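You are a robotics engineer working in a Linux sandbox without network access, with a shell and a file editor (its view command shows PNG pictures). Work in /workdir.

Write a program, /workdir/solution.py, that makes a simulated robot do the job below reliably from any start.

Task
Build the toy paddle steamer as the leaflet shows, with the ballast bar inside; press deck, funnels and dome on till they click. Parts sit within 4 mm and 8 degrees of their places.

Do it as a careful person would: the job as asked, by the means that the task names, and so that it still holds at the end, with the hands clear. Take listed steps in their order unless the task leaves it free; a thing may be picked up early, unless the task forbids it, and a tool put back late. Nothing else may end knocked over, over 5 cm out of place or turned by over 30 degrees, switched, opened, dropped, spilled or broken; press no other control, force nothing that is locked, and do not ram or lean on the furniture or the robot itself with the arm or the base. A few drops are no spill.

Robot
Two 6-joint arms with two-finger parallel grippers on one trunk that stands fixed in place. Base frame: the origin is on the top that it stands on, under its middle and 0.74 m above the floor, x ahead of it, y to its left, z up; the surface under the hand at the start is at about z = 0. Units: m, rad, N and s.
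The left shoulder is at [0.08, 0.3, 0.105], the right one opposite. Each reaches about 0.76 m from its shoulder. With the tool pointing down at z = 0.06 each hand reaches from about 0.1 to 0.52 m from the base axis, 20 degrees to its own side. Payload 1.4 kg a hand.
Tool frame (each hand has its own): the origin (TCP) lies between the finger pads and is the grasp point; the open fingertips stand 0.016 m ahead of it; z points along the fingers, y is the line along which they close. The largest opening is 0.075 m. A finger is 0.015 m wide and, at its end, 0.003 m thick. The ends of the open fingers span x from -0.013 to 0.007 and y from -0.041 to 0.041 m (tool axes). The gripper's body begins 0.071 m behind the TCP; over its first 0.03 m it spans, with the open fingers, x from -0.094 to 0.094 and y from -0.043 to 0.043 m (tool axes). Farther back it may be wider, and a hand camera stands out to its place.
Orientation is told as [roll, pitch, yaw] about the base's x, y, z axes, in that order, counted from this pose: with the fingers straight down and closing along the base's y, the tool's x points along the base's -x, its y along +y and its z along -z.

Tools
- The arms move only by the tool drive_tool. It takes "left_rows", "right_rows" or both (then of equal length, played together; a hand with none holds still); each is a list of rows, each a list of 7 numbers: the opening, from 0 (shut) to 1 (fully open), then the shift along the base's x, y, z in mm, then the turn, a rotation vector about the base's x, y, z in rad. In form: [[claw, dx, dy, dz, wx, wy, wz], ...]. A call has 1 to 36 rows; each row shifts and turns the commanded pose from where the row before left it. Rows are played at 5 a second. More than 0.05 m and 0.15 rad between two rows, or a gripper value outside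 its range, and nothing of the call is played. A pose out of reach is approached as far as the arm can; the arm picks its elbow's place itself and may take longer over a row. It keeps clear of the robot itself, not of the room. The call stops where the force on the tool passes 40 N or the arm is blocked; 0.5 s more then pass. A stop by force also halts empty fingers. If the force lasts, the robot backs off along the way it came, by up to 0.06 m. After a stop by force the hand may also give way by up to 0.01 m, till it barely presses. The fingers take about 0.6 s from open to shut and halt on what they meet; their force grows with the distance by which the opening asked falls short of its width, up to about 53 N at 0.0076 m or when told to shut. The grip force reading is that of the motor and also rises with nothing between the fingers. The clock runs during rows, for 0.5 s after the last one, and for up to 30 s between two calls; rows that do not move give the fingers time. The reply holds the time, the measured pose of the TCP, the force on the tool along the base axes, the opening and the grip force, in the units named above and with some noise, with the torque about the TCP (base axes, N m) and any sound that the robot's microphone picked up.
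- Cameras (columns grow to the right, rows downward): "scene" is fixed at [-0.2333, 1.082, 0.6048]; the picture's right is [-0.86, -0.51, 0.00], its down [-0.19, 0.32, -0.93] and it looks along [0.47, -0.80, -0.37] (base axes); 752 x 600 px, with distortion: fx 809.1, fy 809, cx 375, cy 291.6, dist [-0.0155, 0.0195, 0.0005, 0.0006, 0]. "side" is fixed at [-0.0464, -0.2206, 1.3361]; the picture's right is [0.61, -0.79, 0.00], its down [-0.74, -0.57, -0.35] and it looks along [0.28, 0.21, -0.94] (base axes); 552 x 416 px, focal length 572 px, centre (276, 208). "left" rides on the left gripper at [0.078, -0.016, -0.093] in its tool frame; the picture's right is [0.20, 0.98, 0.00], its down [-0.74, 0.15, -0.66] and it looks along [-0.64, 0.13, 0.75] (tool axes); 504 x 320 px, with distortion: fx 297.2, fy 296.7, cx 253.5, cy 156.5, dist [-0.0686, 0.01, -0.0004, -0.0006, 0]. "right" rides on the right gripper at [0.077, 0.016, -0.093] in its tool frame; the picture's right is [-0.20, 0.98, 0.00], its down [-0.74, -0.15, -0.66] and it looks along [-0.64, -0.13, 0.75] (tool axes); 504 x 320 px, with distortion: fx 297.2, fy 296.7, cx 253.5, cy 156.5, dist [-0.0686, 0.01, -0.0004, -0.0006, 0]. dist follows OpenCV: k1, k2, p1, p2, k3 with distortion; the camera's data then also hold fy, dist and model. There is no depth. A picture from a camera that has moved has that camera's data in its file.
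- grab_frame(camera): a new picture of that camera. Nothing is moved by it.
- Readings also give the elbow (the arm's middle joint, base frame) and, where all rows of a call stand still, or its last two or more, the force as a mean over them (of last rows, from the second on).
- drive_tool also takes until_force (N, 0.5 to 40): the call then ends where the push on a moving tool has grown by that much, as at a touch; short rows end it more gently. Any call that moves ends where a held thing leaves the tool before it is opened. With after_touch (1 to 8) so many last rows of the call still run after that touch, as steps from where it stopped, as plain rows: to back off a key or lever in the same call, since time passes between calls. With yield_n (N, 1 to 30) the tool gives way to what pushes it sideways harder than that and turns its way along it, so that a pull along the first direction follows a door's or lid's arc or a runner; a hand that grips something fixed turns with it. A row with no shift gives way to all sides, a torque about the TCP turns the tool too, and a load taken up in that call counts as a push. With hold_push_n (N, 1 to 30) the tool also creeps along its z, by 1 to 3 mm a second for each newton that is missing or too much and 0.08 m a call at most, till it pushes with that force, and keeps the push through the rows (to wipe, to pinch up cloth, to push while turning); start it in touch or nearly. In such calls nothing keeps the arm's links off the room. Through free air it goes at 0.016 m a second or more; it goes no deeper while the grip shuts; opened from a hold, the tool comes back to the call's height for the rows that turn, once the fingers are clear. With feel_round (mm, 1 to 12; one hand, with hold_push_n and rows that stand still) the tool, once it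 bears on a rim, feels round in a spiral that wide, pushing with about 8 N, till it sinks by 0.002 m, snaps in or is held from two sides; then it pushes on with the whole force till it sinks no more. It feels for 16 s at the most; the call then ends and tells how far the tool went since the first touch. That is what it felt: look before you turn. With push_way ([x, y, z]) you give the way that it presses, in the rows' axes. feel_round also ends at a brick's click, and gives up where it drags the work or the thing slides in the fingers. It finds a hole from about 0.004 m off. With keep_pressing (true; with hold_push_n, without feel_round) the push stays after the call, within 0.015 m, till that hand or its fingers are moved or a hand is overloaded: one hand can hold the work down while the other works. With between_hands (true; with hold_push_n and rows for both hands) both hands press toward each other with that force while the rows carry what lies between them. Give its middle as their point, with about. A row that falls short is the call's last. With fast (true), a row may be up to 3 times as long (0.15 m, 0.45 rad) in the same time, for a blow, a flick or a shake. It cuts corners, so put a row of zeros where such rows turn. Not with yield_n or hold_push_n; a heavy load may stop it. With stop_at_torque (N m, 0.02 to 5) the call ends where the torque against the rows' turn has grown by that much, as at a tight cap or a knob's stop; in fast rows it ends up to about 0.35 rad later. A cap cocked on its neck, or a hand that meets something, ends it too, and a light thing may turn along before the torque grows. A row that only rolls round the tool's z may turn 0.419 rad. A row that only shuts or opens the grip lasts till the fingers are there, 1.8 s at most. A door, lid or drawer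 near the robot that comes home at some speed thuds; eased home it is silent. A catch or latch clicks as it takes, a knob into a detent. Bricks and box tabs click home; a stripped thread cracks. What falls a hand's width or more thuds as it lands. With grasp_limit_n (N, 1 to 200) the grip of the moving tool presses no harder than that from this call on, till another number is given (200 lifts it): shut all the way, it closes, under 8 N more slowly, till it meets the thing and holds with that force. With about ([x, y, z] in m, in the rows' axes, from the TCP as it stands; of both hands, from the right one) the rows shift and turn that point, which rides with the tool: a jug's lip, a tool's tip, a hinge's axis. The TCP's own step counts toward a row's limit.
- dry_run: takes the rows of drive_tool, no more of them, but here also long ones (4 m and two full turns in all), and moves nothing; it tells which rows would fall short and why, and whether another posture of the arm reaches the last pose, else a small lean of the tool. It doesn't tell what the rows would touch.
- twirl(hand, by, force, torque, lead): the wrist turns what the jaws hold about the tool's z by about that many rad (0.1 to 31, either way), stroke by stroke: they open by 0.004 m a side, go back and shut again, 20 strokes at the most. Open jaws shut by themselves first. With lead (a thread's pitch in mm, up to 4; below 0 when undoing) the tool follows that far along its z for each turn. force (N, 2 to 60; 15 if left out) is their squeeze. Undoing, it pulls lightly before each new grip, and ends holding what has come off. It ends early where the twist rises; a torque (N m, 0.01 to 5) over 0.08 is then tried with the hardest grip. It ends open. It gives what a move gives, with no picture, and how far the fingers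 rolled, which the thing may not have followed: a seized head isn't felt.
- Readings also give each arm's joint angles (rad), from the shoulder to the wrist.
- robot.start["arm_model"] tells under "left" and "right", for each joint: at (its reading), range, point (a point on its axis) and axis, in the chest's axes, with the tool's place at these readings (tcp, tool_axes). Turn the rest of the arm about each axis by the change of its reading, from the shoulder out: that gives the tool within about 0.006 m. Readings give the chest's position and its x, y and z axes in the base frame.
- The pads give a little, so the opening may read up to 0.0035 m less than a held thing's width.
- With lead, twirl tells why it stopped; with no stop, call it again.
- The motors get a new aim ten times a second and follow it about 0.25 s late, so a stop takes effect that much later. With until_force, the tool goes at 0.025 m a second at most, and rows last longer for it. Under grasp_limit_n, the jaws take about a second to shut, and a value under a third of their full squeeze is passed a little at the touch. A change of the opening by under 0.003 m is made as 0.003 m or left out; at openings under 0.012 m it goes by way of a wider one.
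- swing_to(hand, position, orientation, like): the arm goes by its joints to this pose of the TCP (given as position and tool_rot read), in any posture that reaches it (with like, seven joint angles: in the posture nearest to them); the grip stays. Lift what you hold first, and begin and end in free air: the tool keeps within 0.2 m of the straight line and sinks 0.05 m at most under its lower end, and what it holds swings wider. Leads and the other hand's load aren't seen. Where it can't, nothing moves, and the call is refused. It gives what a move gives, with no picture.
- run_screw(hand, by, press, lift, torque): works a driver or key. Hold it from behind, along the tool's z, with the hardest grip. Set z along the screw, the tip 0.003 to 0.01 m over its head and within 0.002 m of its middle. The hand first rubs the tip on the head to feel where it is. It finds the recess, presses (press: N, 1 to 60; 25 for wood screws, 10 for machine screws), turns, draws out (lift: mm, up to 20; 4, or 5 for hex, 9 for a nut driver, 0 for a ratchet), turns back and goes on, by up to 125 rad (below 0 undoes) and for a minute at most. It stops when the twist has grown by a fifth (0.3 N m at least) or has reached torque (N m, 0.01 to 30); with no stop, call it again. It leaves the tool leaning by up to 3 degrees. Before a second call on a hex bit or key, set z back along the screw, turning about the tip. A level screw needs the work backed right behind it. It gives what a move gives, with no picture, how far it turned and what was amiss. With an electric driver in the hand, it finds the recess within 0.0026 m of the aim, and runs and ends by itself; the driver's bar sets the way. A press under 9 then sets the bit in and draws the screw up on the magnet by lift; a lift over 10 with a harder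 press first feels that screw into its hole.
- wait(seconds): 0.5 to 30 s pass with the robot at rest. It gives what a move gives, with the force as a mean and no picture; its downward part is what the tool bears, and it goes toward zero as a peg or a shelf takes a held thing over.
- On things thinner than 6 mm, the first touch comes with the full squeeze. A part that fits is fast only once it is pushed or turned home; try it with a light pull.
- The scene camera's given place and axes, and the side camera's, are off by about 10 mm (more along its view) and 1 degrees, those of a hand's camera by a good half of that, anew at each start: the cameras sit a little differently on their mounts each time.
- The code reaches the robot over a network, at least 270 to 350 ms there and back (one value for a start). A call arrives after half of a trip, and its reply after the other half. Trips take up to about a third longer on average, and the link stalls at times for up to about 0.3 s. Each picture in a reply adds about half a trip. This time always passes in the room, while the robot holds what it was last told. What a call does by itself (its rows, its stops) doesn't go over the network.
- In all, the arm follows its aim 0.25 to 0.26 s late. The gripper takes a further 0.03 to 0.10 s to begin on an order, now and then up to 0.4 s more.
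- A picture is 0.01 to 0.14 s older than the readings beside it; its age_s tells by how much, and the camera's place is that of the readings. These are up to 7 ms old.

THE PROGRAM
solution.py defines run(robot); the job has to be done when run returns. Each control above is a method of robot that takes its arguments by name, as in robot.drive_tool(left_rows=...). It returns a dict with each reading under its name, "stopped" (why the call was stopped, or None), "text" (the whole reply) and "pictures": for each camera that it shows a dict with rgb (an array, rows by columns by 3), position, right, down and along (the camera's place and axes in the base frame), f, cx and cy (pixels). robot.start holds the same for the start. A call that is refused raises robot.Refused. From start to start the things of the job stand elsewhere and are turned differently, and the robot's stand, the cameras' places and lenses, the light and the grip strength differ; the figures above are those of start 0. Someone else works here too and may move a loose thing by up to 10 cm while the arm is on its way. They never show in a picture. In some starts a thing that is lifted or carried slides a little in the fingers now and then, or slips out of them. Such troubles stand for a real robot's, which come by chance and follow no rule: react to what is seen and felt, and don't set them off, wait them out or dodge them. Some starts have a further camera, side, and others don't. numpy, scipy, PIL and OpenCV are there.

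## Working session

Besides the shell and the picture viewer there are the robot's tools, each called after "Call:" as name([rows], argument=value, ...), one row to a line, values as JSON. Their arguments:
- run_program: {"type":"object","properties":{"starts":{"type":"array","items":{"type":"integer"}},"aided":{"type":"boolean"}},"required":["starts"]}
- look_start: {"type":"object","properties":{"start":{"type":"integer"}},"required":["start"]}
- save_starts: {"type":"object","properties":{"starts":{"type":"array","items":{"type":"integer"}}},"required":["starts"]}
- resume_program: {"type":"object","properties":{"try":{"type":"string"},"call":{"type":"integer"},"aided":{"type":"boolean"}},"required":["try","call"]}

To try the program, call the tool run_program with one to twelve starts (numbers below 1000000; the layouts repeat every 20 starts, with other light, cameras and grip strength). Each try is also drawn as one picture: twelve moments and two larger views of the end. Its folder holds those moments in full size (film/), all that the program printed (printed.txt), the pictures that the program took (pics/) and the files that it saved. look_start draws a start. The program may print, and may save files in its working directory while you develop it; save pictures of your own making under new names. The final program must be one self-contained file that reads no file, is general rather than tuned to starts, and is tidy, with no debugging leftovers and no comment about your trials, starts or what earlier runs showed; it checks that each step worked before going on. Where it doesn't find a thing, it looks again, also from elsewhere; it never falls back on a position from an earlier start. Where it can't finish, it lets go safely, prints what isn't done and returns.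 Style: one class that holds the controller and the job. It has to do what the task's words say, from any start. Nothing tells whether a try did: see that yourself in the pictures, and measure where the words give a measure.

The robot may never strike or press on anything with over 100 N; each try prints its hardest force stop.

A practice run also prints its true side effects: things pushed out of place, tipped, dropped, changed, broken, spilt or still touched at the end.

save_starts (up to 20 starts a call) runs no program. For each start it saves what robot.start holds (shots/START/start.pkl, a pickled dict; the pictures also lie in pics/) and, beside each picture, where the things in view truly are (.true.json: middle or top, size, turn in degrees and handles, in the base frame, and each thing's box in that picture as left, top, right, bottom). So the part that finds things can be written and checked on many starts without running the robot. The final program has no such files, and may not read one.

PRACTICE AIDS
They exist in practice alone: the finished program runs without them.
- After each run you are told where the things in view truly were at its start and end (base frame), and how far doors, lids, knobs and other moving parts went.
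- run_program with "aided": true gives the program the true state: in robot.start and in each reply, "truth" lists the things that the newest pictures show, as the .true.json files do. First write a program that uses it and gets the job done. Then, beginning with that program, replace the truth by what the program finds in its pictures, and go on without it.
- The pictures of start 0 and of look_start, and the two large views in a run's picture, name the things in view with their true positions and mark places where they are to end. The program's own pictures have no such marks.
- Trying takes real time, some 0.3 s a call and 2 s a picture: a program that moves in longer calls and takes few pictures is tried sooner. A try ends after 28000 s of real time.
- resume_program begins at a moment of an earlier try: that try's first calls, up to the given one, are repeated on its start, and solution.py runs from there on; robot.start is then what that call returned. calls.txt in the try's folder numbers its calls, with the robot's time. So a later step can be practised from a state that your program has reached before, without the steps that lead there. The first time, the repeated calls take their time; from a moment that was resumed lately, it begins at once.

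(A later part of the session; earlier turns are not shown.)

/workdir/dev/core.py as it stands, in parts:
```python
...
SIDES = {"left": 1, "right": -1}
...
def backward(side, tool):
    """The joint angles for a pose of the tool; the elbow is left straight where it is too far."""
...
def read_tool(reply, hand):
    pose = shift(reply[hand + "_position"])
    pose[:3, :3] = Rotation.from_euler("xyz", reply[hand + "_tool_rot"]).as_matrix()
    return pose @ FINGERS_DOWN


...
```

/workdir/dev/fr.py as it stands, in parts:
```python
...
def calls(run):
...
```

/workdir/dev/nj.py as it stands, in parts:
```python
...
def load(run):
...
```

```bash
cd /workdir; cat src/d_vision.py
```

```text
# ---------------------------------------------------------------------------------------------
# Seeing: solid models are matched to the edges and colours of a picture
# ---------------------------------------------------------------------------------------------

DIRECTIONS = 8          # edges are sorted into so many directions
FAINT = 3.0             # grey levels per pixel at which an edge counts half
UNSEEN = 0.3            # what a point scores where it is hidden or outside the picture
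SWELLING = 0.4          # pixels by which an outline may seem too wide or too narrow
FEWEST_POINTS = 12      # an outline with fewer points is not matched
SCATTER = np.random.default_rng(0).normal(size=(600, 6))


def ramp(value, low, high):
    return np.clip((value - low) / (high - low), 0, 1)


def paint_maps(rgb):
    """For each paint, how well every pixel agrees with it, from 0.1 to 1."""
    exposure = -np.log(1 - np.clip(rgb, 1, 255) / 270)
    hue, colour, value = cv2.split(cv2.cvtColor(exposure, cv2.COLOR_RGB2HSV))
    light = value / np.median(value)
    colour = colour * value / (value + 0.03)
    glare = 0.5 * ramp(value, 1.8, 2.4)

    def tint(middle, width, pale, strong):
        off = np.abs((hue - middle + 180) % 360 - 180)
        return np.maximum(ramp(off, width + 8, width) * ramp(colour, pale, strong), glare)

    maps = np.ones((BULK + 1, *value.shape), np.float32)
    maps[RED] = tint(0, 8, 0.2, 0.45)
    maps[ORANGE] = tint(19, 7, 0.4, 0.65)
    maps[YELLOW] = tint(42, 10, 0.45, 0.7)
    maps[GREEN] = tint(120, 35, 0.15, 0.35)
    maps[BLUE] = tint(230, 23, 0.22, 0.45)
    maps[WOOD] = tint(36, 9, 0.15, 0.35)
    maps[GREY] = ramp(colour, 0.55, 0.25)
    maps[WHITE] = maps[GREY] * ramp(light, 0.2, 0.45)
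    maps[BLACK] = ramp(light, 0.9, 0.5)
    maps[HOLE] = ramp(light, 1.1, 0.7)
    maps[NOTHING] = 1 - 0.7 * (maps[[RED, GREEN, BLUE]].max(axis=0) - glare)
    return 0.1 + 0.9 * maps


def edge_strength(across, along):
    """From the squared slopes of the picture across and along a line: is there an edge?"""
    return across / (across + 3 * along + FAINT**2)


def colour_cast(picture):
    """The colour of grey in a picture that shows much of the work board and the fingers."""
    pixels = picture["rgb"][::4, ::4].reshape(-1, 3) + 1.0
    warmth = np.log(pixels[:, 0] / pixels[:, 2])
    pale = (np.abs(warmth) < 0.6) & (pixels.min(axis=1) > 30) & (pixels.max(axis=1) < 250)
    low, high = np.percentile(warmth[pale], [15, 45])
    grey = pixels[pale & (warmth >= low) & (warmth <= high)].mean(axis=0)
    return grey / grey.mean()


def prepare(picture, grey):
    """A picture without lens distortion and colour cast, with its slopes, edges and paints."""
    focal = np.array([picture["f"], picture.get("fy", picture["f"])])
    middle = np.array([picture["cx"], picture["cy"]])
    lens = np.vstack([np.c_[np.diag(focal), middle], [0, 0, 1]])
    size = picture["rgb"].shape[1::-1]
    bent = cv2.initUndistortRectifyMap(lens, np.array(picture.get("dist", [0] * 5), float), None,
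                                       lens, size, cv2.CV_32FC1)
    rgb = cv2.remap(np.float32(picture["rgb"] / grey), *bent, cv2.INTER_CUBIC,
                    borderMode=cv2.BORDER_REPLICATE)
    rgb = cv2.GaussianBlur(rgb, (0, 0), 0.6)
    tones = rgb @ np.float32([[0.3, 0.59, 0.11], [0.35, -0.29, -0.06], [-0.12, -0.23, 0.35]]).T
    right, down = [cv2.Scharr(tones, -1, *order, scale=1 / 32) for order in ((1, 0), (0, 1))]
    products = np.stack([(a * b).sum(axis=2) for a, b in ((right, right), (right, down), (down, down))])
    angle = np.arange(DIRECTIONS, dtype=np.float32) * np.pi / DIRECTIONS
    across = np.tensordot(np.c_[np.cos(angle)**2, np.sin(2 * angle), np.sin(angle)**2], products, 1)
    return Record(rgb=rgb, focal=focal, middle=middle, size=np.array(size), slopes=(right, down),
                  edges=edge_strength(across, np.roll(across, DIRECTIONS // 2, axis=0)),
                  paints=paint_maps(rgb), widened={})


def project(view, points):
    return points[..., :2] / np.maximum(points[..., 2:], 0.01) * view.focal + view.middle


def rays_of(view, pixels):
    return np.c_[(pixels - view.middle) / view.focal, np.ones(len(pixels))]


def inside(view, pixels, margin=3):
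    return ((pixels > margin) & (pixels < view.size - 1 - margin)).all(axis=-1)


def cells_of(view, pixels):
    """Flat indices of pixels; those outside the picture land on its border."""
    column = np.clip(pixels[..., 0] + 0.5, 0, view.size[0] - 1).astype(np.int32)
    row = np.clip(pixels[..., 1] + 0.5, 0, view.size[1] - 1).astype(np.int32)
    return row * int(view.size[0]) + column


def look_up(maps, layers, cells):
    return maps.take(cells + layers * maps[0].size)


def cast(view, scene, rays):
    """Where rays from the camera meet a list of (solid, pose): depth, paint, normal and which."""
    depth, normal = np.full(len(rays), 9.0), np.zeros((len(rays), 3))
    paint, owner = np.full(len(rays), NOTHING), np.full(len(rays), -1)
    ways = unit(rays)
    for number, (shape, pose) in enumerate(scene):
        centres = apply(pose, shape.centres)
        near = (centres**2).sum(axis=1)[:, None] - (centres @ ways.T)**2 < shape.radii[:, None]**2
        eye, local = -pose[:3, 3] @ pose[:3, :3], rays @ pose[:3, :3]
        for index in np.flatnonzero(near.any(axis=1)):
            planes, some = shape.pieces[index].planes, np.flatnonzero(near[index])
            facing = local[some] @ planes[:, :3].T + 1e-12
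            far = -(planes[:, :3] @ eye + planes[:, 3]) / facing
            entries = np.where(facing < 0, far, -9)
            entry, leave = entries.max(axis=1), np.where(facing > 0, far, 9).min(axis=1)
            hit = (entry > 0) & (entry < leave) & (entry < depth[some])
            some = some[hit]
            depth[some], paint[some], owner[some] = entry[hit], shape.pieces[index].paint, number
            normal[some] = planes[entries[hit].argmax(axis=1), :3] @ pose[:3, :3].T
    paint[(paint == STEEL) & (normal @ view.camera[2, :3] > 0.7)] = GREY
    return depth, paint, normal, owner


def outline(view, shape, pose, others=(), step=3.0):
    """Points on the edges of a solid that the camera can see, `step` pixels apart."""
    eye = -pose[:3, 3] @ pose[:3, :3]
    facing = np.einsum("eki,ei->ek", shape.beside, eye - shape.ends[:, 0]) > 0
    ends = shape.ends[(facing[:, 0] != facing[:, 1]) | (shape.sharp & facing[:, 0])]
    lengths = norm(np.diff(project(view, apply(pose, ends)), axis=1)[:, 0]).clip(1e-9, 900)
    marks = np.r_[0, np.cumsum(lengths)]
    along = np.arange(step / 2, marks[-1], step)
    edge = np.searchsorted(marks, along) - 1
    tangents = ends[edge, 1] - ends[edge, 0]
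    points = ends[edge, 0] + tangents * ((along - marks[edge]) / lengths[edge])[:, None]
    placed = apply(pose, points)
    shown = inside(view, project(view, placed)) & (placed[:, 2] > 0.03)
    points, tangents, distance = points[shown], unit(tangents[shown]), placed[shown, 2]
    pixels, normals = pixels_and_normals(view, pose, points, tangents)

    probes = np.vstack([pixels + normals * offset for offset in (0, -0.6, 0.6, -2.5, 2.5)])
    met = cast(view, [(shape, pose), *others], rays_of(view, probes))
    depth, paint, normal, owner = [found.reshape(5, len(points), *found.shape[1:]) for found in met]
    folded = (normal[1] * normal[2]).sum(axis=1) < 0.8
    painted = (paint[1] != paint[2]) & (paint[1:3] != BULK).all(axis=0)
    hidden = (depth[0] < distance - 0.0003) | ((owner > 0) & (depth < distance - 0.003)).any(axis=0)
    stepped = np.abs(depth[1] - depth[2]) > 0.004
    keep = (painted | (folded | stepped) & (paint[1] != FINGER)) & ~hidden
    broad = paint[1:3] == paint[3:]
    mirrored = (paint[1:3] == STEEL).any(axis=0) & (paint[1:3] != GREY).all(axis=0)
    weights = np.where(painted & ~mirrored, 1, 0.4) * np.where(broad.all(axis=0), 1, 0.4)
    dark = np.isin(paint, (BLACK, HOLE)).astype(float)
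    brighter = np.where(painted, dark[1] - dark[2], (normal[2] - normal[1]) @ view.camera[2, :3])
    return Record(points=points[keep], tangents=tangents[keep], pixels=pixels[keep],
                  normals=normals[keep], paints=np.where(broad, paint[1:3], BULK)[:, keep],
                  weights=weights[keep], brighter=brighter[keep].round(),
                  outward=((owner[1] == 0) * 1.0 - (owner[2] == 0))[keep])


def pixels_and_normals(view, pose, points, tangents):
    pixels = project(view, apply(pose, points))
    along = unit(project(view, apply(pose, points + tangents * 1e-4)) - pixels)
    return pixels, along[..., ::-1] * [-1, 1]


def pixel_slopes(view, pose, line):
    """How far each outline point moves across its edge with each of the pose's six numbers."""
    placed = apply(pose, line.points)
    sideways = line.normals * view.focal / placed[:, 2:]
    away = -(sideways * placed[:, :2]).sum(axis=1) / placed[:, 2]
    slopes = np.c_[sideways, away] @ pose[:3, :3]
    return np.c_[slopes, np.cross(line.points, slopes)]


def support(view, line, pixels, normals, slack, free=None):
    """For many placings of an outline, the share of it with fitting edges and paints close by."""
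    slack = 1 if slack < 2 else 3 if slack < 5 else 7
    if slack not in view.widened:
        disc = cv2.getStructuringElement(cv2.MORPH_ELLIPSE, (2 * slack + 1,) * 2)
        view.widened[slack] = np.stack([cv2.blur(cv2.dilate(np.uint8(255 * layer), disc), disc.shape)
                                        for layer in (*view.paints, *view.edges.clip(0, 1))])
    maps, cells = view.widened[slack], cells_of(view, pixels)
    direction = np.round(np.arctan2(normals[:, 1], normals[:, 0]) * DIRECTIONS / np.pi).astype(int)
    score = np.float32(255.0**-3)
    for layers in (*line.paints, len(view.paints) + direction % DIRECTIONS):
        score = score * look_up(maps, layers, cells)
    shown = inside(view, pixels) if free is None else free.take(cells)
    return np.where(shown, score, UNSEEN) @ line.weights / line.weights.sum()


def rough_match(view, line, pose, covariance, doubt):
    """Tries many poses that the covariance allows, closing in on the best of them."""
    some = slice(None, None, len(line.points) // 120 + 1)
    few = Record(paints=line.paints[:, some], weights=line.weights[some])
    root = np.linalg.cholesky(covariance)
    best = np.zeros((1, 6))
    for scale in (1.2, 0.5, 0.2):
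        tried = np.vstack([best, np.resize(best, SCATTER.shape) + scale * SCATTER])
        pixels = project(view, apply(pose @ motion(tried @ root.T), line.points[some]))
        score = 60 * support(view, few, pixels, line.normals[some], doubt * scale / 2)
        best = tried[np.argsort((tried**2).sum(axis=1) / 2 - score)[:12]]
    return pose @ motion(root @ best[0])


def edges_near(view, line, reach):
    """The strongest edges on a short line across each outline point: offsets and strengths."""
    offsets = np.arange(-reach - 1, reach + 2)
    pixels = np.float32(line.pixels[:, None] + line.normals[:, None] * offsets[:, None])
    right, down = [cv2.remap(slope, pixels, None, cv2.INTER_CUBIC) for slope in view.slopes]
    cos, sin = line.normals.T[:, :, None, None]
    rise = cos * right + sin * down
    across, along = norm(rise), norm(cos * down - sin * right)
    before, here, after = across[:, :-2], across[:, 1:-1], across[:, 2:]
    strength = edge_strength(here**2, along[:, 1:-1]**2) * ((here > before) & (here >= after))
    strength[rise[:, 1:-1, 0] * line.brighter[:, None] < 0] *= 0.15
    places = offsets[1:-1] + ((before - after) / np.minimum(before - 2 * here + after, -1e-6) / 2).clip(-1, 1)
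    for paints, side in zip(line.paints, (-2, 2)):
        beside = line.pixels[:, None] + line.normals[:, None] * (places[..., None] + side)
        strength = strength * look_up(view.paints, paints[:, None], cells_of(view, beside))
    strength = strength * np.sqrt(here / ((here * strength).max(axis=1, keepdims=True) + 1e-6)).clip(0, 1)
    best = np.argsort(-strength, axis=1)[:, :3]
    return np.take_along_axis(places, best, 1), np.take_along_axis(strength, best, 1)


def fine_match(view, line, pose, offset, stiffness, width, tries):
    """Pulls an outline onto the edges within about `width` pixels, from several starts at once.

    `offset` is how far the pose already is from the expected one, `stiffness` what draws it back.
    Shading makes a thing look a little fatter or thinner; that is a seventh unknown.
    """
    places, strengths = edges_near(view, line, int(3 * width))
    slopes = np.c_[pixel_slopes(view, pose, line), line.outward]
    offset, stiffness = np.r_[offset, 0], block_diag(stiffness, SWELLING**-2)
    loose = inverse(stiffness + 2 * slopes.T @ slopes / len(slopes) / width**2)
    steps = SCATTER[:tries, :6] @ np.linalg.cholesky(loose).T[:6]
    steps[0] = 0
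    for blur in np.geomspace(0.8 * width, max(0.3 * width, 0.8), 7):
        misses = places - (steps @ slopes.T)[..., None]
        shares = strengths * np.exp(-0.5 * (misses / blur)**2)
        found = shares.sum(axis=2)
        trust = 0.5 / blur * line.weights / (found + 0.15)
        information = (slopes.T * (trust * found)[:, None]) @ slopes
        pull = (trust * (shares * misses).sum(axis=2)) @ slopes - (offset + steps) @ stiffness
        steps = steps + np.linalg.solve(information + stiffness, pull[..., None])[..., 0]
    length = line.weights.sum()
    share = (strengths * np.exp(-0.5 * misses**2)).sum(axis=2).clip(0, 0.7) @ line.weights / (0.7 * length)
    surprise = ((offset + steps) @ stiffness * (offset + steps)).sum(axis=1)
    best = np.argmax(share - surprise / 200)
    told, mixed = information[best, :6, :6], information[best, 6, :6]
    told = told - np.outer(mixed, mixed) / (information[best, 6, 6] + stiffness[6, 6])
    return Record(pose=pose @ motion(steps[best, :6]), information=told, surprise=surprise[best],
                  length=length, share=share[best])


def match(view, shape, pose, covariance, others):
    """Fits a solid to a picture, from an expected pose in the camera's frame and its covariance.

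    Gives the pose, what the picture tells about it (an information matrix), how far it is from
    the expected one, the length of the outline and the share of it that was found; or None if
    too little of the solid is in sight.
    """
    line = outline(view, shape, pose, others)
    if len(line.points) < FEWEST_POINTS:
        return None
    slopes = pixel_slopes(view, pose, line)
    doubt = np.sqrt(((slopes @ covariance) * slopes).sum(axis=1).mean())
    fit = Record(pose=rough_match(view, line, pose, covariance, doubt) if doubt > 2.5 else pose)
    for width, tries in [(5.0, 24)] * int(doubt > 5) + [(2.6, 24), (1.4, 1)]:
        if fit.pose is not pose:
            line = outline(view, shape, fit.pose, others)
        if len(line.points) < FEWEST_POINTS:
            return None
        offset = vector_of(inverse(pose) @ fit.pose)
        fit = fine_match(view, line, fit.pose, offset, inverse(covariance), width, tries)
    return fit


def free_pixels(view, scene):
    """A mask of the pixels that none of the solids covers, without the picture's border."""
    covered = np.zeros(view.size[::-1], np.uint8)
    for shape, pose in scene:
        for part in shape.pieces:
            pixels = project(view, apply(pose, part.corners)).round().astype(np.int32)
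            cv2.fillConvexPoly(covered, cv2.convexHull(pixels), 1)
    return cv2.dilate(covered, np.ones((5, 5)), borderValue=1) == 0


def sketch(view, shape, pose):
    """A coarse outline of a solid as seen from about that side, with dots of paint inside it."""
    side = tuple(np.round(5 * unit(-pose[:3, 3] @ pose[:3, :3] - shape.centre)).astype(int))
    key = side, np.argmax(np.abs((view.camera @ pose)[2, :3]))
    if key not in shape.sketches:
        facing = (shift([0, 0, shape.radius * view.focal[0] / 50])
                  @ swing(unit(np.array(side)), DOWN) @ shift(-shape.centre))
        view = Record(**{**vars(view), "camera": view.camera @ pose @ inverse(facing)})
        step = len(outline(view, shape, facing).points) / 20
        line = shape.sketches[key] = outline(view, shape, facing, step=step)
        rays = rays_of(view, view.middle + 35 * SCATTER[:, :2])
        depth, paint = cast(view, [(shape, facing)], rays)[:2]
        some = np.flatnonzero(paint != NOTHING)[:24]
        line.dots, line.dot_paints = apply(inverse(facing), rays[some] * depth[some, None]), paint[some]
    return shape.sketches[key]


def resting(shape, rest):
    """The pose of a solid that lies that way on the plane z = 0, over the origin."""
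    centre = point_of(rest, shape.centre)
    return shift([-centre[0], -centre[1], -apply(rest, shape.corners)[:, 2].min()]) @ rest


def headings(thing, rest, count):
    """Turns about the vertical, a full circle in `count` steps, but only those that differ."""
    same = np.sum((rest @ thing.twins @ rest.T)[:, 2, 2] > 0.999)
    return turn(Z, np.arange(max(count // same, 1)) * 2 * np.pi / count)


def seed_pixels(view, paint, size, free):
    """Pixels where a thing of that paint and radius may be: with edges both ways around them."""
    around = np.ones((2 * int(size) + 5,) * 2, np.uint8)
    edged = np.stack([cv2.dilate(np.uint8(free & (layer > 0.75)), around) for layer in view.edges])
    cornered = (edged & np.roll(edged, DIRECTIONS // 2, axis=0)).any(axis=0)
    painted = cv2.blur(np.where(free, view.paints[paint], 0.3), (int(size * 0.4) + 1,) * 2) > 0.5
    painted = cv2.dilate(np.uint8(painted), np.ones((int(size) + 3,) * 2, np.uint8))
    stride = int(np.clip(0.07 * size + 1.5, 2, 6))
    return np.argwhere((painted & cornered)[::stride, ::stride])[:, ::-1] * stride


def guesses(view, thing, rests, free, allowed):
    """Slides a thing's outline over a picture, in every heading; gives (score, pose) pairs.

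    `free` masks the pixels that no known thing covers; `allowed` tells of places on the board's
    level whether the thing may be there.
    """
    shape, eye, to_camera = thing.shape, view.camera[:3, 3], inverse(view.camera)
    size = shape.radius * view.focal[0] / max(eye[2], 0.12)
    seeds = seed_pixels(view, shape.pieces[0].paint, size, free)
    rays = rays_of(view, seeds) @ view.camera[:3, :3].T
    seeds, rays = seeds[rays[:, 2] < -0.3], rays[rays[:, 2] < -0.3]
    found = []
    for rest in rests:
        lying = headings(thing, rest, 36) @ lifted(resting(shape, rest), BOARD_TOP)
        height = point_of(lying[0], shape.centre)[2]
        places = (eye + rays * (height - eye[2]) / rays[:, 2:]) * [1, 1, 0]
        tiles = np.where(allowed(places), (seeds // 80) @ [1, 100], -1)
        for tile in np.unique(tiles[tiles >= 0]):
            some = np.flatnonzero(tiles == tile)
            middle = some[np.argmin(norm(seeds[some] - seeds[some].mean(axis=0)))]
            steps = np.float32(seeds[some] - seeds[middle])[:, None]
            for pose in lying:
                seen = to_camera @ shift(places[middle]) @ pose
                line = sketch(view, shape, seen)
                dots = cells_of(view, np.float32(project(view, apply(seen, line.dots))) + steps)
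                filled = np.where(free.take(dots), look_up(view.paints, line.dot_paints, dots), 0.5).mean(axis=1)
                fair = np.flatnonzero(filled > 0.52)
                if len(fair):
                    pixels, normals = pixels_and_normals(view, seen, line.points, line.tangents)
                    pixels = np.float32(pixels) + steps[fair]
                    scores = filled[fair] * support(view, line, pixels, normals, 0.07 * size, free)
                    found.append((scores.max(), shift(places[some[fair[scores.argmax()]]]) @ pose))
    return found


def gap(thing, one, other):
    """How far a thing's corners are apart in two poses, at most, with its best twin."""
    corners = thing.shape.corners[::len(thing.shape.corners) // 24 + 1]
    return norm(apply(one @ thing.twins, corners) - apply(other, corners)).max(axis=1).min()


def merit(fit):
    """The share of the outline that was found, less a fine for being far from the expected."""
    return fit.share - max(fit.surprise - 12, 0) / 80


def learned(shared, doubt, fit):
    """By how much a match shrinks a covariance that has `shared` in common with the pose."""
    less = shared @ np.linalg.solve(np.eye(6) + fit.information @ doubt, fit.information) @ shared.T
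    return (less + less.T) / 2


def leeway(thing, pose, deviations, axes=None):
    """A covariance for a thing's pose, from deviations about its centre in the given axes."""
    frame = shift(thing.shape.centre)
    frame[:3, :3] = pose[:3, :3].T if axes is None else pose[:3, :3].T @ axes[:3, :3]
    covariance = spread(frame, deviations)
    if is_round(thing):
        covariance[5] = covariance[:, 5] = 0
    return covariance + 1e-10 * np.eye(6)


def is_round(thing):
    return len(thing.twins) >= len(ROUND)
```

```bash
cd /workdir; ls runs | tail -30 | tr '\n' ' '; grep -l feel_round runs/*/calls.txt | head; grep -h "set_opening\|> mount\|^ *drive" runs/018*5/log.txt | grep -v "g0$\|g1$" | cut -c1-110 | head -60; df -h /workdir | tail -1
```

```text
008_start30 008_start31 008_start33 008_start34 008_start37 009_start0 009_start21 010_start0 011_start0 011_start21 011_start23 011_start26 012_start26 013_start26 014_start26 015_start0 015_start21 015_start23 015_start26 016_start0 016_start21 017_start20 017_start23 017_start27 018_start1 018_start12 018_start16 018_start3 018_start5 018_start7 > mount ballast bar #54 t=151
  set_opening left 0 #66 F[-0.9  0.8  0.6] w19.7 g28
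> mount ballast bar #186 t=396
  set_opening right 0 #201 F[-0.6 -0.2 -0.8] w19.7 g27
> mount paddle wheel #242 t=499
  set_opening left 0 #254 F[ 3.9 -3.8 -0.1] w51.3 g26
  set_opening left 0 #261 F[ 1.8 -2.6 -2. ] w51.3 g25
> mount paddle wheel #271 t=571
> mount deck #322 t=663
  set_opening left 0 #334 F[ 4.  -1.5  1. ] w7.0 g46
  drive left #356 [342.3 -69.9  82.1] F[-2.5  3.3  8.8] w7.0
  drive left #357 [343.1 -70.5  83.2] F[-0.7 -1.   1. ] w7.0
> mount lifebuoy #364 t=750
  set_opening right 0 #376 F[-3.   1.3  0.2] w32.5 g27
> mount barrel #400 t=828
  set_opening right 0 #416 F[ 1.4 -0.6 -0.6] w20.0 g27
> mount cabin #442 t=911
  set_opening right 0 #457 F[-0.2 -0.6  0.5] w45.8 g26
> mount roof #481 t=994
  set_opening right 0 #493 F[ 2.4 -0.4 -0.7] w51.6 g28
> mount rear funnel #517 t=1064
  set_opening left 0 #536 F[ 3.1 -3.3  1.1] w21.2 g27
  set_opening left 0 #547 F[1.  0.5 2. ] w21.2 g27
> mount rear funnel #557 t=1164
  set_opening left 0 #579 F[-4.5 -0.1  6. ] w20.9 g26
  set_opening left 0 #607 F[ 1.3 -0.6 -0.5] w20.6 g27
> mount rear funnel #629 t=1340
  set_opening left 0 #643 F[0.4 1.7 0.6] w20.9 g26
  drive left #659 [338.8 -25.8 108.4] F[-1.3  1.6 13.8] w20.6
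  drive left #660 [340.4 -27.7 112.9] F[-0.6  0.6 -0.3] w20.6
> mount front funnel #666 t=1419
  set_opening right 0 #681 F[ 1.3 -0.1  0.8] w20.9 g26
  set_opening right 0 #689 F[0.1 0.3 2.5] w20.9 g27
> mount front funnel #698 t=1496
  drive right #713 [338.8 -73.6 107.9] F[-1.9  2.2 13.5] w20.6
  drive right #714 [341.  -74.  112.8] F[ 1.1 -0.7 -1.5] w20.6
> mount wheelhouse #721 t=1547
  set_opening right 0 #736 F[-1.6  0.3 -1. ] w31.6 g27
  set_opening right 0 #745 F[-0.5 -0.8  1.1] w31.6 g27
> mount wheelhouse #754 t=1628
> mount dome #774 t=1673
  set_opening right 0 #788 F[ 0.4 -0.5 -0.7] w37.1 g27
  drive right #810 [ 349.  -106.9  130.2] F[-0.8 -0.6 12.4] w36.8
  drive right #811 [ 349.4 -107.   129. ] F[-1.  -1.7 16.8] w36.8
  drive right #812 [ 349.7 -105.6  131.3] F[-1.8 -0.7  1.3] w36.8
> mount mast #818 t=1755
  set_opening right 0 #832 F[-0.7 -0.2  1.3] w14.8 g29
/dev/vda        252G  5.1G   77G   7% /
```

```bash
cd /workdir; grep -l "feel_round\|hold_push" dev/*.py runs/*/*.txt 2>/dev/null | head; ls runs | head -30 | tr '\n' ' '; head -c 600 runs/018_start5/calls.txt; ls dev | tr '\n' ' '
```

```text
002_start0 003_start0 003_start8 004_start0 005_start18 006_start0 007_start0 008_start21 008_start23 008_start26 008_start27 008_start29 008_start30 008_start31 008_start33 008_start34 008_start37 009_start0 009_start21 010_start0 011_start0 011_start21 011_start23 011_start26 012_start26 013_start26 014_start26 015_start0 015_start21 015_start23 1 5.1 s drive_tool
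2 7.6 s drive_tool
3 11.3 s drive_tool
4 11.6 s grab_frame
5 13.1 s drive_tool
6 13.4 s grab_frame
7 21.4 s drive_tool
8 21.8 s grab_frame
9 27.9 s drive_tool
10 31.6 s drive_tool
11 32.0 s grab_frame
12 33.4 s drive_tool
13 33.8 s grab_frame
14 41.8 s drive_tool
15 42.1 s grab_frame
16 48.2 s drive_tool
17 54.4 s drive_tool
18 54.8 s grab_frame
19 58.5 s drive_tool
20 58.9 s grab_frame
21 63.5 s drive_tool
22 63.8 s grab_frame
23 67.9 s drive_tool
24 71.8 s drive_tool
25 72.1 s grab_frame
26 75.9 s drive_tool
27 76.2 s grab_frame
28 82.8 s drive_tool
29 83.1 s grab_frame
30__pycache__ b1.py b2.py b3.py ba.pkl ba.py ba0.pkl ba2.py baview.py boot.pkl boot.py cal0.py cal1.py cal2.py cal3.py cal4.py core.py d1.py d2.py d3.py d4.py d5.py drv.py ed.py er.py fing.pkl fing0.py fing1.py fp.py fr.py fr2.py fr3.py fr4.py fr5.py fr6.py fr7.py fr8.py gt.py gt21.pkl gt23.pkl gt26.pkl gt27.pkl gt29.pkl gt30.pkl gt31.pkl gt33.pkl gt34.pkl gt37.pkl k1.pkl k1.py k2.py k3.py k4.py kin.py kin0.py lay.py lay2.py lg.py lk.py m1.py m2.py m3.py m4.py m5.py mf.pkl mf.py mf0.py mk.sh mkr.sh mod0.py mont.py mv.py n1.py n2.py n3.py n4.py n5.py n6.py nj.py p1.py rb.py rec.py show.py sv.py t1.py t2.py t3.py t4.py t5.py tail.py tail_cal.py tail_fr.py tail_ins.py tr.py vis0.py viz.py zm.py 
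```

```bash
cd /workdir; sed -n '/> mount front funnel #666/,/> mount dome/p' runs/018_start5/log.txt | cut -c1-170 | grep -v "^ *look" | head -70
```

```text
> mount front funnel #666 t=1419
 > locate front funnel #666 t=1419
   recognise front funnel #671 0.89:82@370,-270
  examine front funnel #671x5 True [ 392.7 -269.4   20. ] y93 t90 truth [ 392. -268.   20.] y93 t90 est-true [ 0.7 -1.4  0. ]
 plan front funnel #671 right cost 3.43 w22 tilt 10 stop None
 > pick_up front funnel #671 t=1431
  glide right #674 miss [ 0.9 -0.1 -0.4  0.3  0.9 -1.1] F[ 7.7 -0.1  0.8] w55.1
  glide right #675 miss [ 0.6  1.  -0.4  2.1  2.2 -0.3] F[ 8.  -0.2  0.3] w47.0
  line_up right 0.001 #680x4 miss [-0.3 -0.7  0.5 -3.6 11.2  2.7]
  set_opening right 0 #681 F[ 1.3 -0.1  0.8] w20.9 g26
  glide right #682 miss [-1.   0.4 -4.6 -1.1 12.3  0.2] F[-1.4 -0.4 -3.4] w20.9
 > carry right deck #682 t=1454
 > enter right 0.0125 #683 t=1461
   EXC line_up right RuntimeError('something is in the way of the right hand')
> recover #687 t=1468
 > clear_off #687 t=1468
  set_opening right 0 #689 F[0.1 0.3 2.5] w20.9 g27
 > check_boat #690 t=1476
> mount front funnel #698 t=1496
 > carry right deck #698 t=1496
 > enter right 0.0125 #700 t=1508
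  line_up right #705x4 miss [ 0.8 -0.4  0.  -5.  25.5 -0.6]
  sink right 0.121 #708x2 True left -1.4 F[-1.1 -2.6  0.8] w20.9
  glide right #709 miss [ 0.8 -0.3  2.5  8.4 -7.  -3.1] F[-2.  -2.5  6.6] w20.9
  sink right 0.1085 #711x2 False left 7.3 F[-4.6 -5.4  5.4] w20.9
  foot_error front funnel #712 [1.1 4.2 2.5] turn [-26.3  -2.3 -22.7] truth [351. -70. 111.] y179 t2 est-true [ 1.2 -2.6 -1.8]
 > press right front funnel #712 t=1525
   !! 713 None ['heard: snap']
  drive right #713 [338.8 -73.6 107.9] F[-1.9  2.2 13.5] w20.6
  drive right #714 [341.  -74.  112.8] F[ 1.1 -0.7 -1.5] w20.6
 > let_go right #714 t=1534
  set_opening right 0.0306 #716 F[ 0.3 -1.1  1.1] w30.7 g0
  glide right #717 miss [ 0.3 -0.1  0.3  4.8  1.6  3.6] F[3.4 4.2 0.1] w30.7
 inspect front funnel right #721x4 None off [0.1 0.3 1. ] 4 [348.9 -71.  108. ] y-91 t1 truth [348. -70. 108.] y179 t0 est-true [ 0.9 -1.  -0. ]
> mount wheelhouse #721 t=1547
 > locate wheelhouse #721 t=1547
   recognise wheelhouse #725 0.87:94t@415,-410 0.44:-22t@420,-410 0.41:-30@413,-406
  examine wheelhouse #725x4 True [ 415.8 -410.    26.8] y10 t1 truth [ 414. -409.   28.] y-169 t0 est-true [ 1.8 -1.  -1.2]
 plan wheelhouse #725 right cost 0.33 w32 tilt 1 stop None
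 > pick_up wheelhouse #725 t=1558
  glide right #728 miss [-0.   0.7  3.1 -2.6 -9.6  3.1] F[-8.3  2.2 -2.5] w58.3
  glide right #729 miss [  1.8  -0.1   1.7  -4.8 -20.2   1.2] F[ 0.3 -0.1  3. ] w58.3
  line_up right 0.001 #735x5 miss [ -0.8   0.6  -0.  -22.6   2.7   2.2]
  set_opening right 0 #736 F[-1.6  0.3 -1. ] w31.6 g27
  glide right #737 miss [-0.2  0.4 -5.7  4.2 13.2  0. ] F[ 0.3 -1.  -3.4] w31.6
 > carry right roof #737 t=1584
 > enter right 0.0115 #738 t=1589
   EXC line_up right RuntimeError('something is in the way of the right hand')
> recover #743 t=1599
 > clear_off #743 t=1599
  set_opening right 0 #745 F[-0.5 -0.8  1.1] w31.6 g27
 > check_boat #746 t=1608
> mount wheelhouse #754 t=1628
 > carry right roof #754 t=1628
 > enter right 0.0115 #756 t=1641
  line_up right #759x2 miss [ 0.6  0.3 -1.2 -6.7 23.8  0.7]
  line_up right #761 miss [ 0.2  0.6 -0.2 -8.1 13.2 -3.5]
  sink right 0.1167 #764x2 True left -0.8 F[-0.9 -1.   1.6] w31.6
  glide right #765 miss [-0.6 -0.7  0.9 -1.4 -0.4  1.4] F[6.2 5.6 4.3] w31.6
  sink right 0.1052 #767x2 False left 4.5 F[-3.4 -3.1  3.1] w31.6
  foot_error wheelhouse #768 [ 0.8 -1.   1.4] turn [-23.  -20.6  -0.7] truth [ 347. -105.  105.] y-92 t1 est-true [-0.2 -1.3 -0. ]
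 > let_go right #768 t=1659
  set_opening right 0.0416 #770 F[-2.7 -1.6 -1.1] w41.5 g0
  glide right #771 miss [  0.7  -1.5  -1.6  26.3 -32.   -2.3] F[ 0.9 -0.1 -3.6] w41.5
 inspect wheelhouse right #774x3 None off [ 0.5 -0.5  0.4] 12 [ 347.  -106.2  104.6] y-92 t1 truth [ 347. -105.  105.] y-92 t0 est-true [ 0.  -1.2 -0.4]
> mount dome #774 t=1673
```

```bash
cd /workdir/dev; export OMP_NUM_THREADS=1; python -c "
from core import *
import pickle
np.set_printoptions(precision=2,suppress=True)
C=pickle.load(open('../runs/018_start5/calls.pkl','rb'))
for h,s in SIDES.items():
  R=[c[3] for c in C if c[1]=='drive_tool'];idle=np.array([h+'_rows' not in c[2] for c in C if c[1]=='drive_tool'])
  a=np.array([backward(s,read_tool(r,h)) for r in R]);b=np.array([np.delete(r[h+'_joint angles'],2) for r in R])
  m=idle[1:]&idle[:-1]
  print(h,((a-b).mean(0)*1e3),((a-b).std(0)*1e3),'idle',np.diff(a,axis=0)[m].std(0)*707,np.diff(b,axis=0)[m].std(0)*707)
"

```

```text
left [ 0.17  0.2  -0.46  0.49  0.03  0.5 ] [0.9  1.19 1.39 1.49 1.   1.24] idle [0.1  0.07 0.1  0.08 0.15 0.16] [0.08 0.11 0.08 0.11 0.19 0.16]
right [-0.03 -0.14 -0.17  0.24 -0.1   0.  ] [1.13 0.88 1.   1.05 1.06 1.08] idle [0.14 0.1  0.12 0.11 0.24 0.15] [0.15 0.08 0.08 0.12 0.08 0.12]
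```

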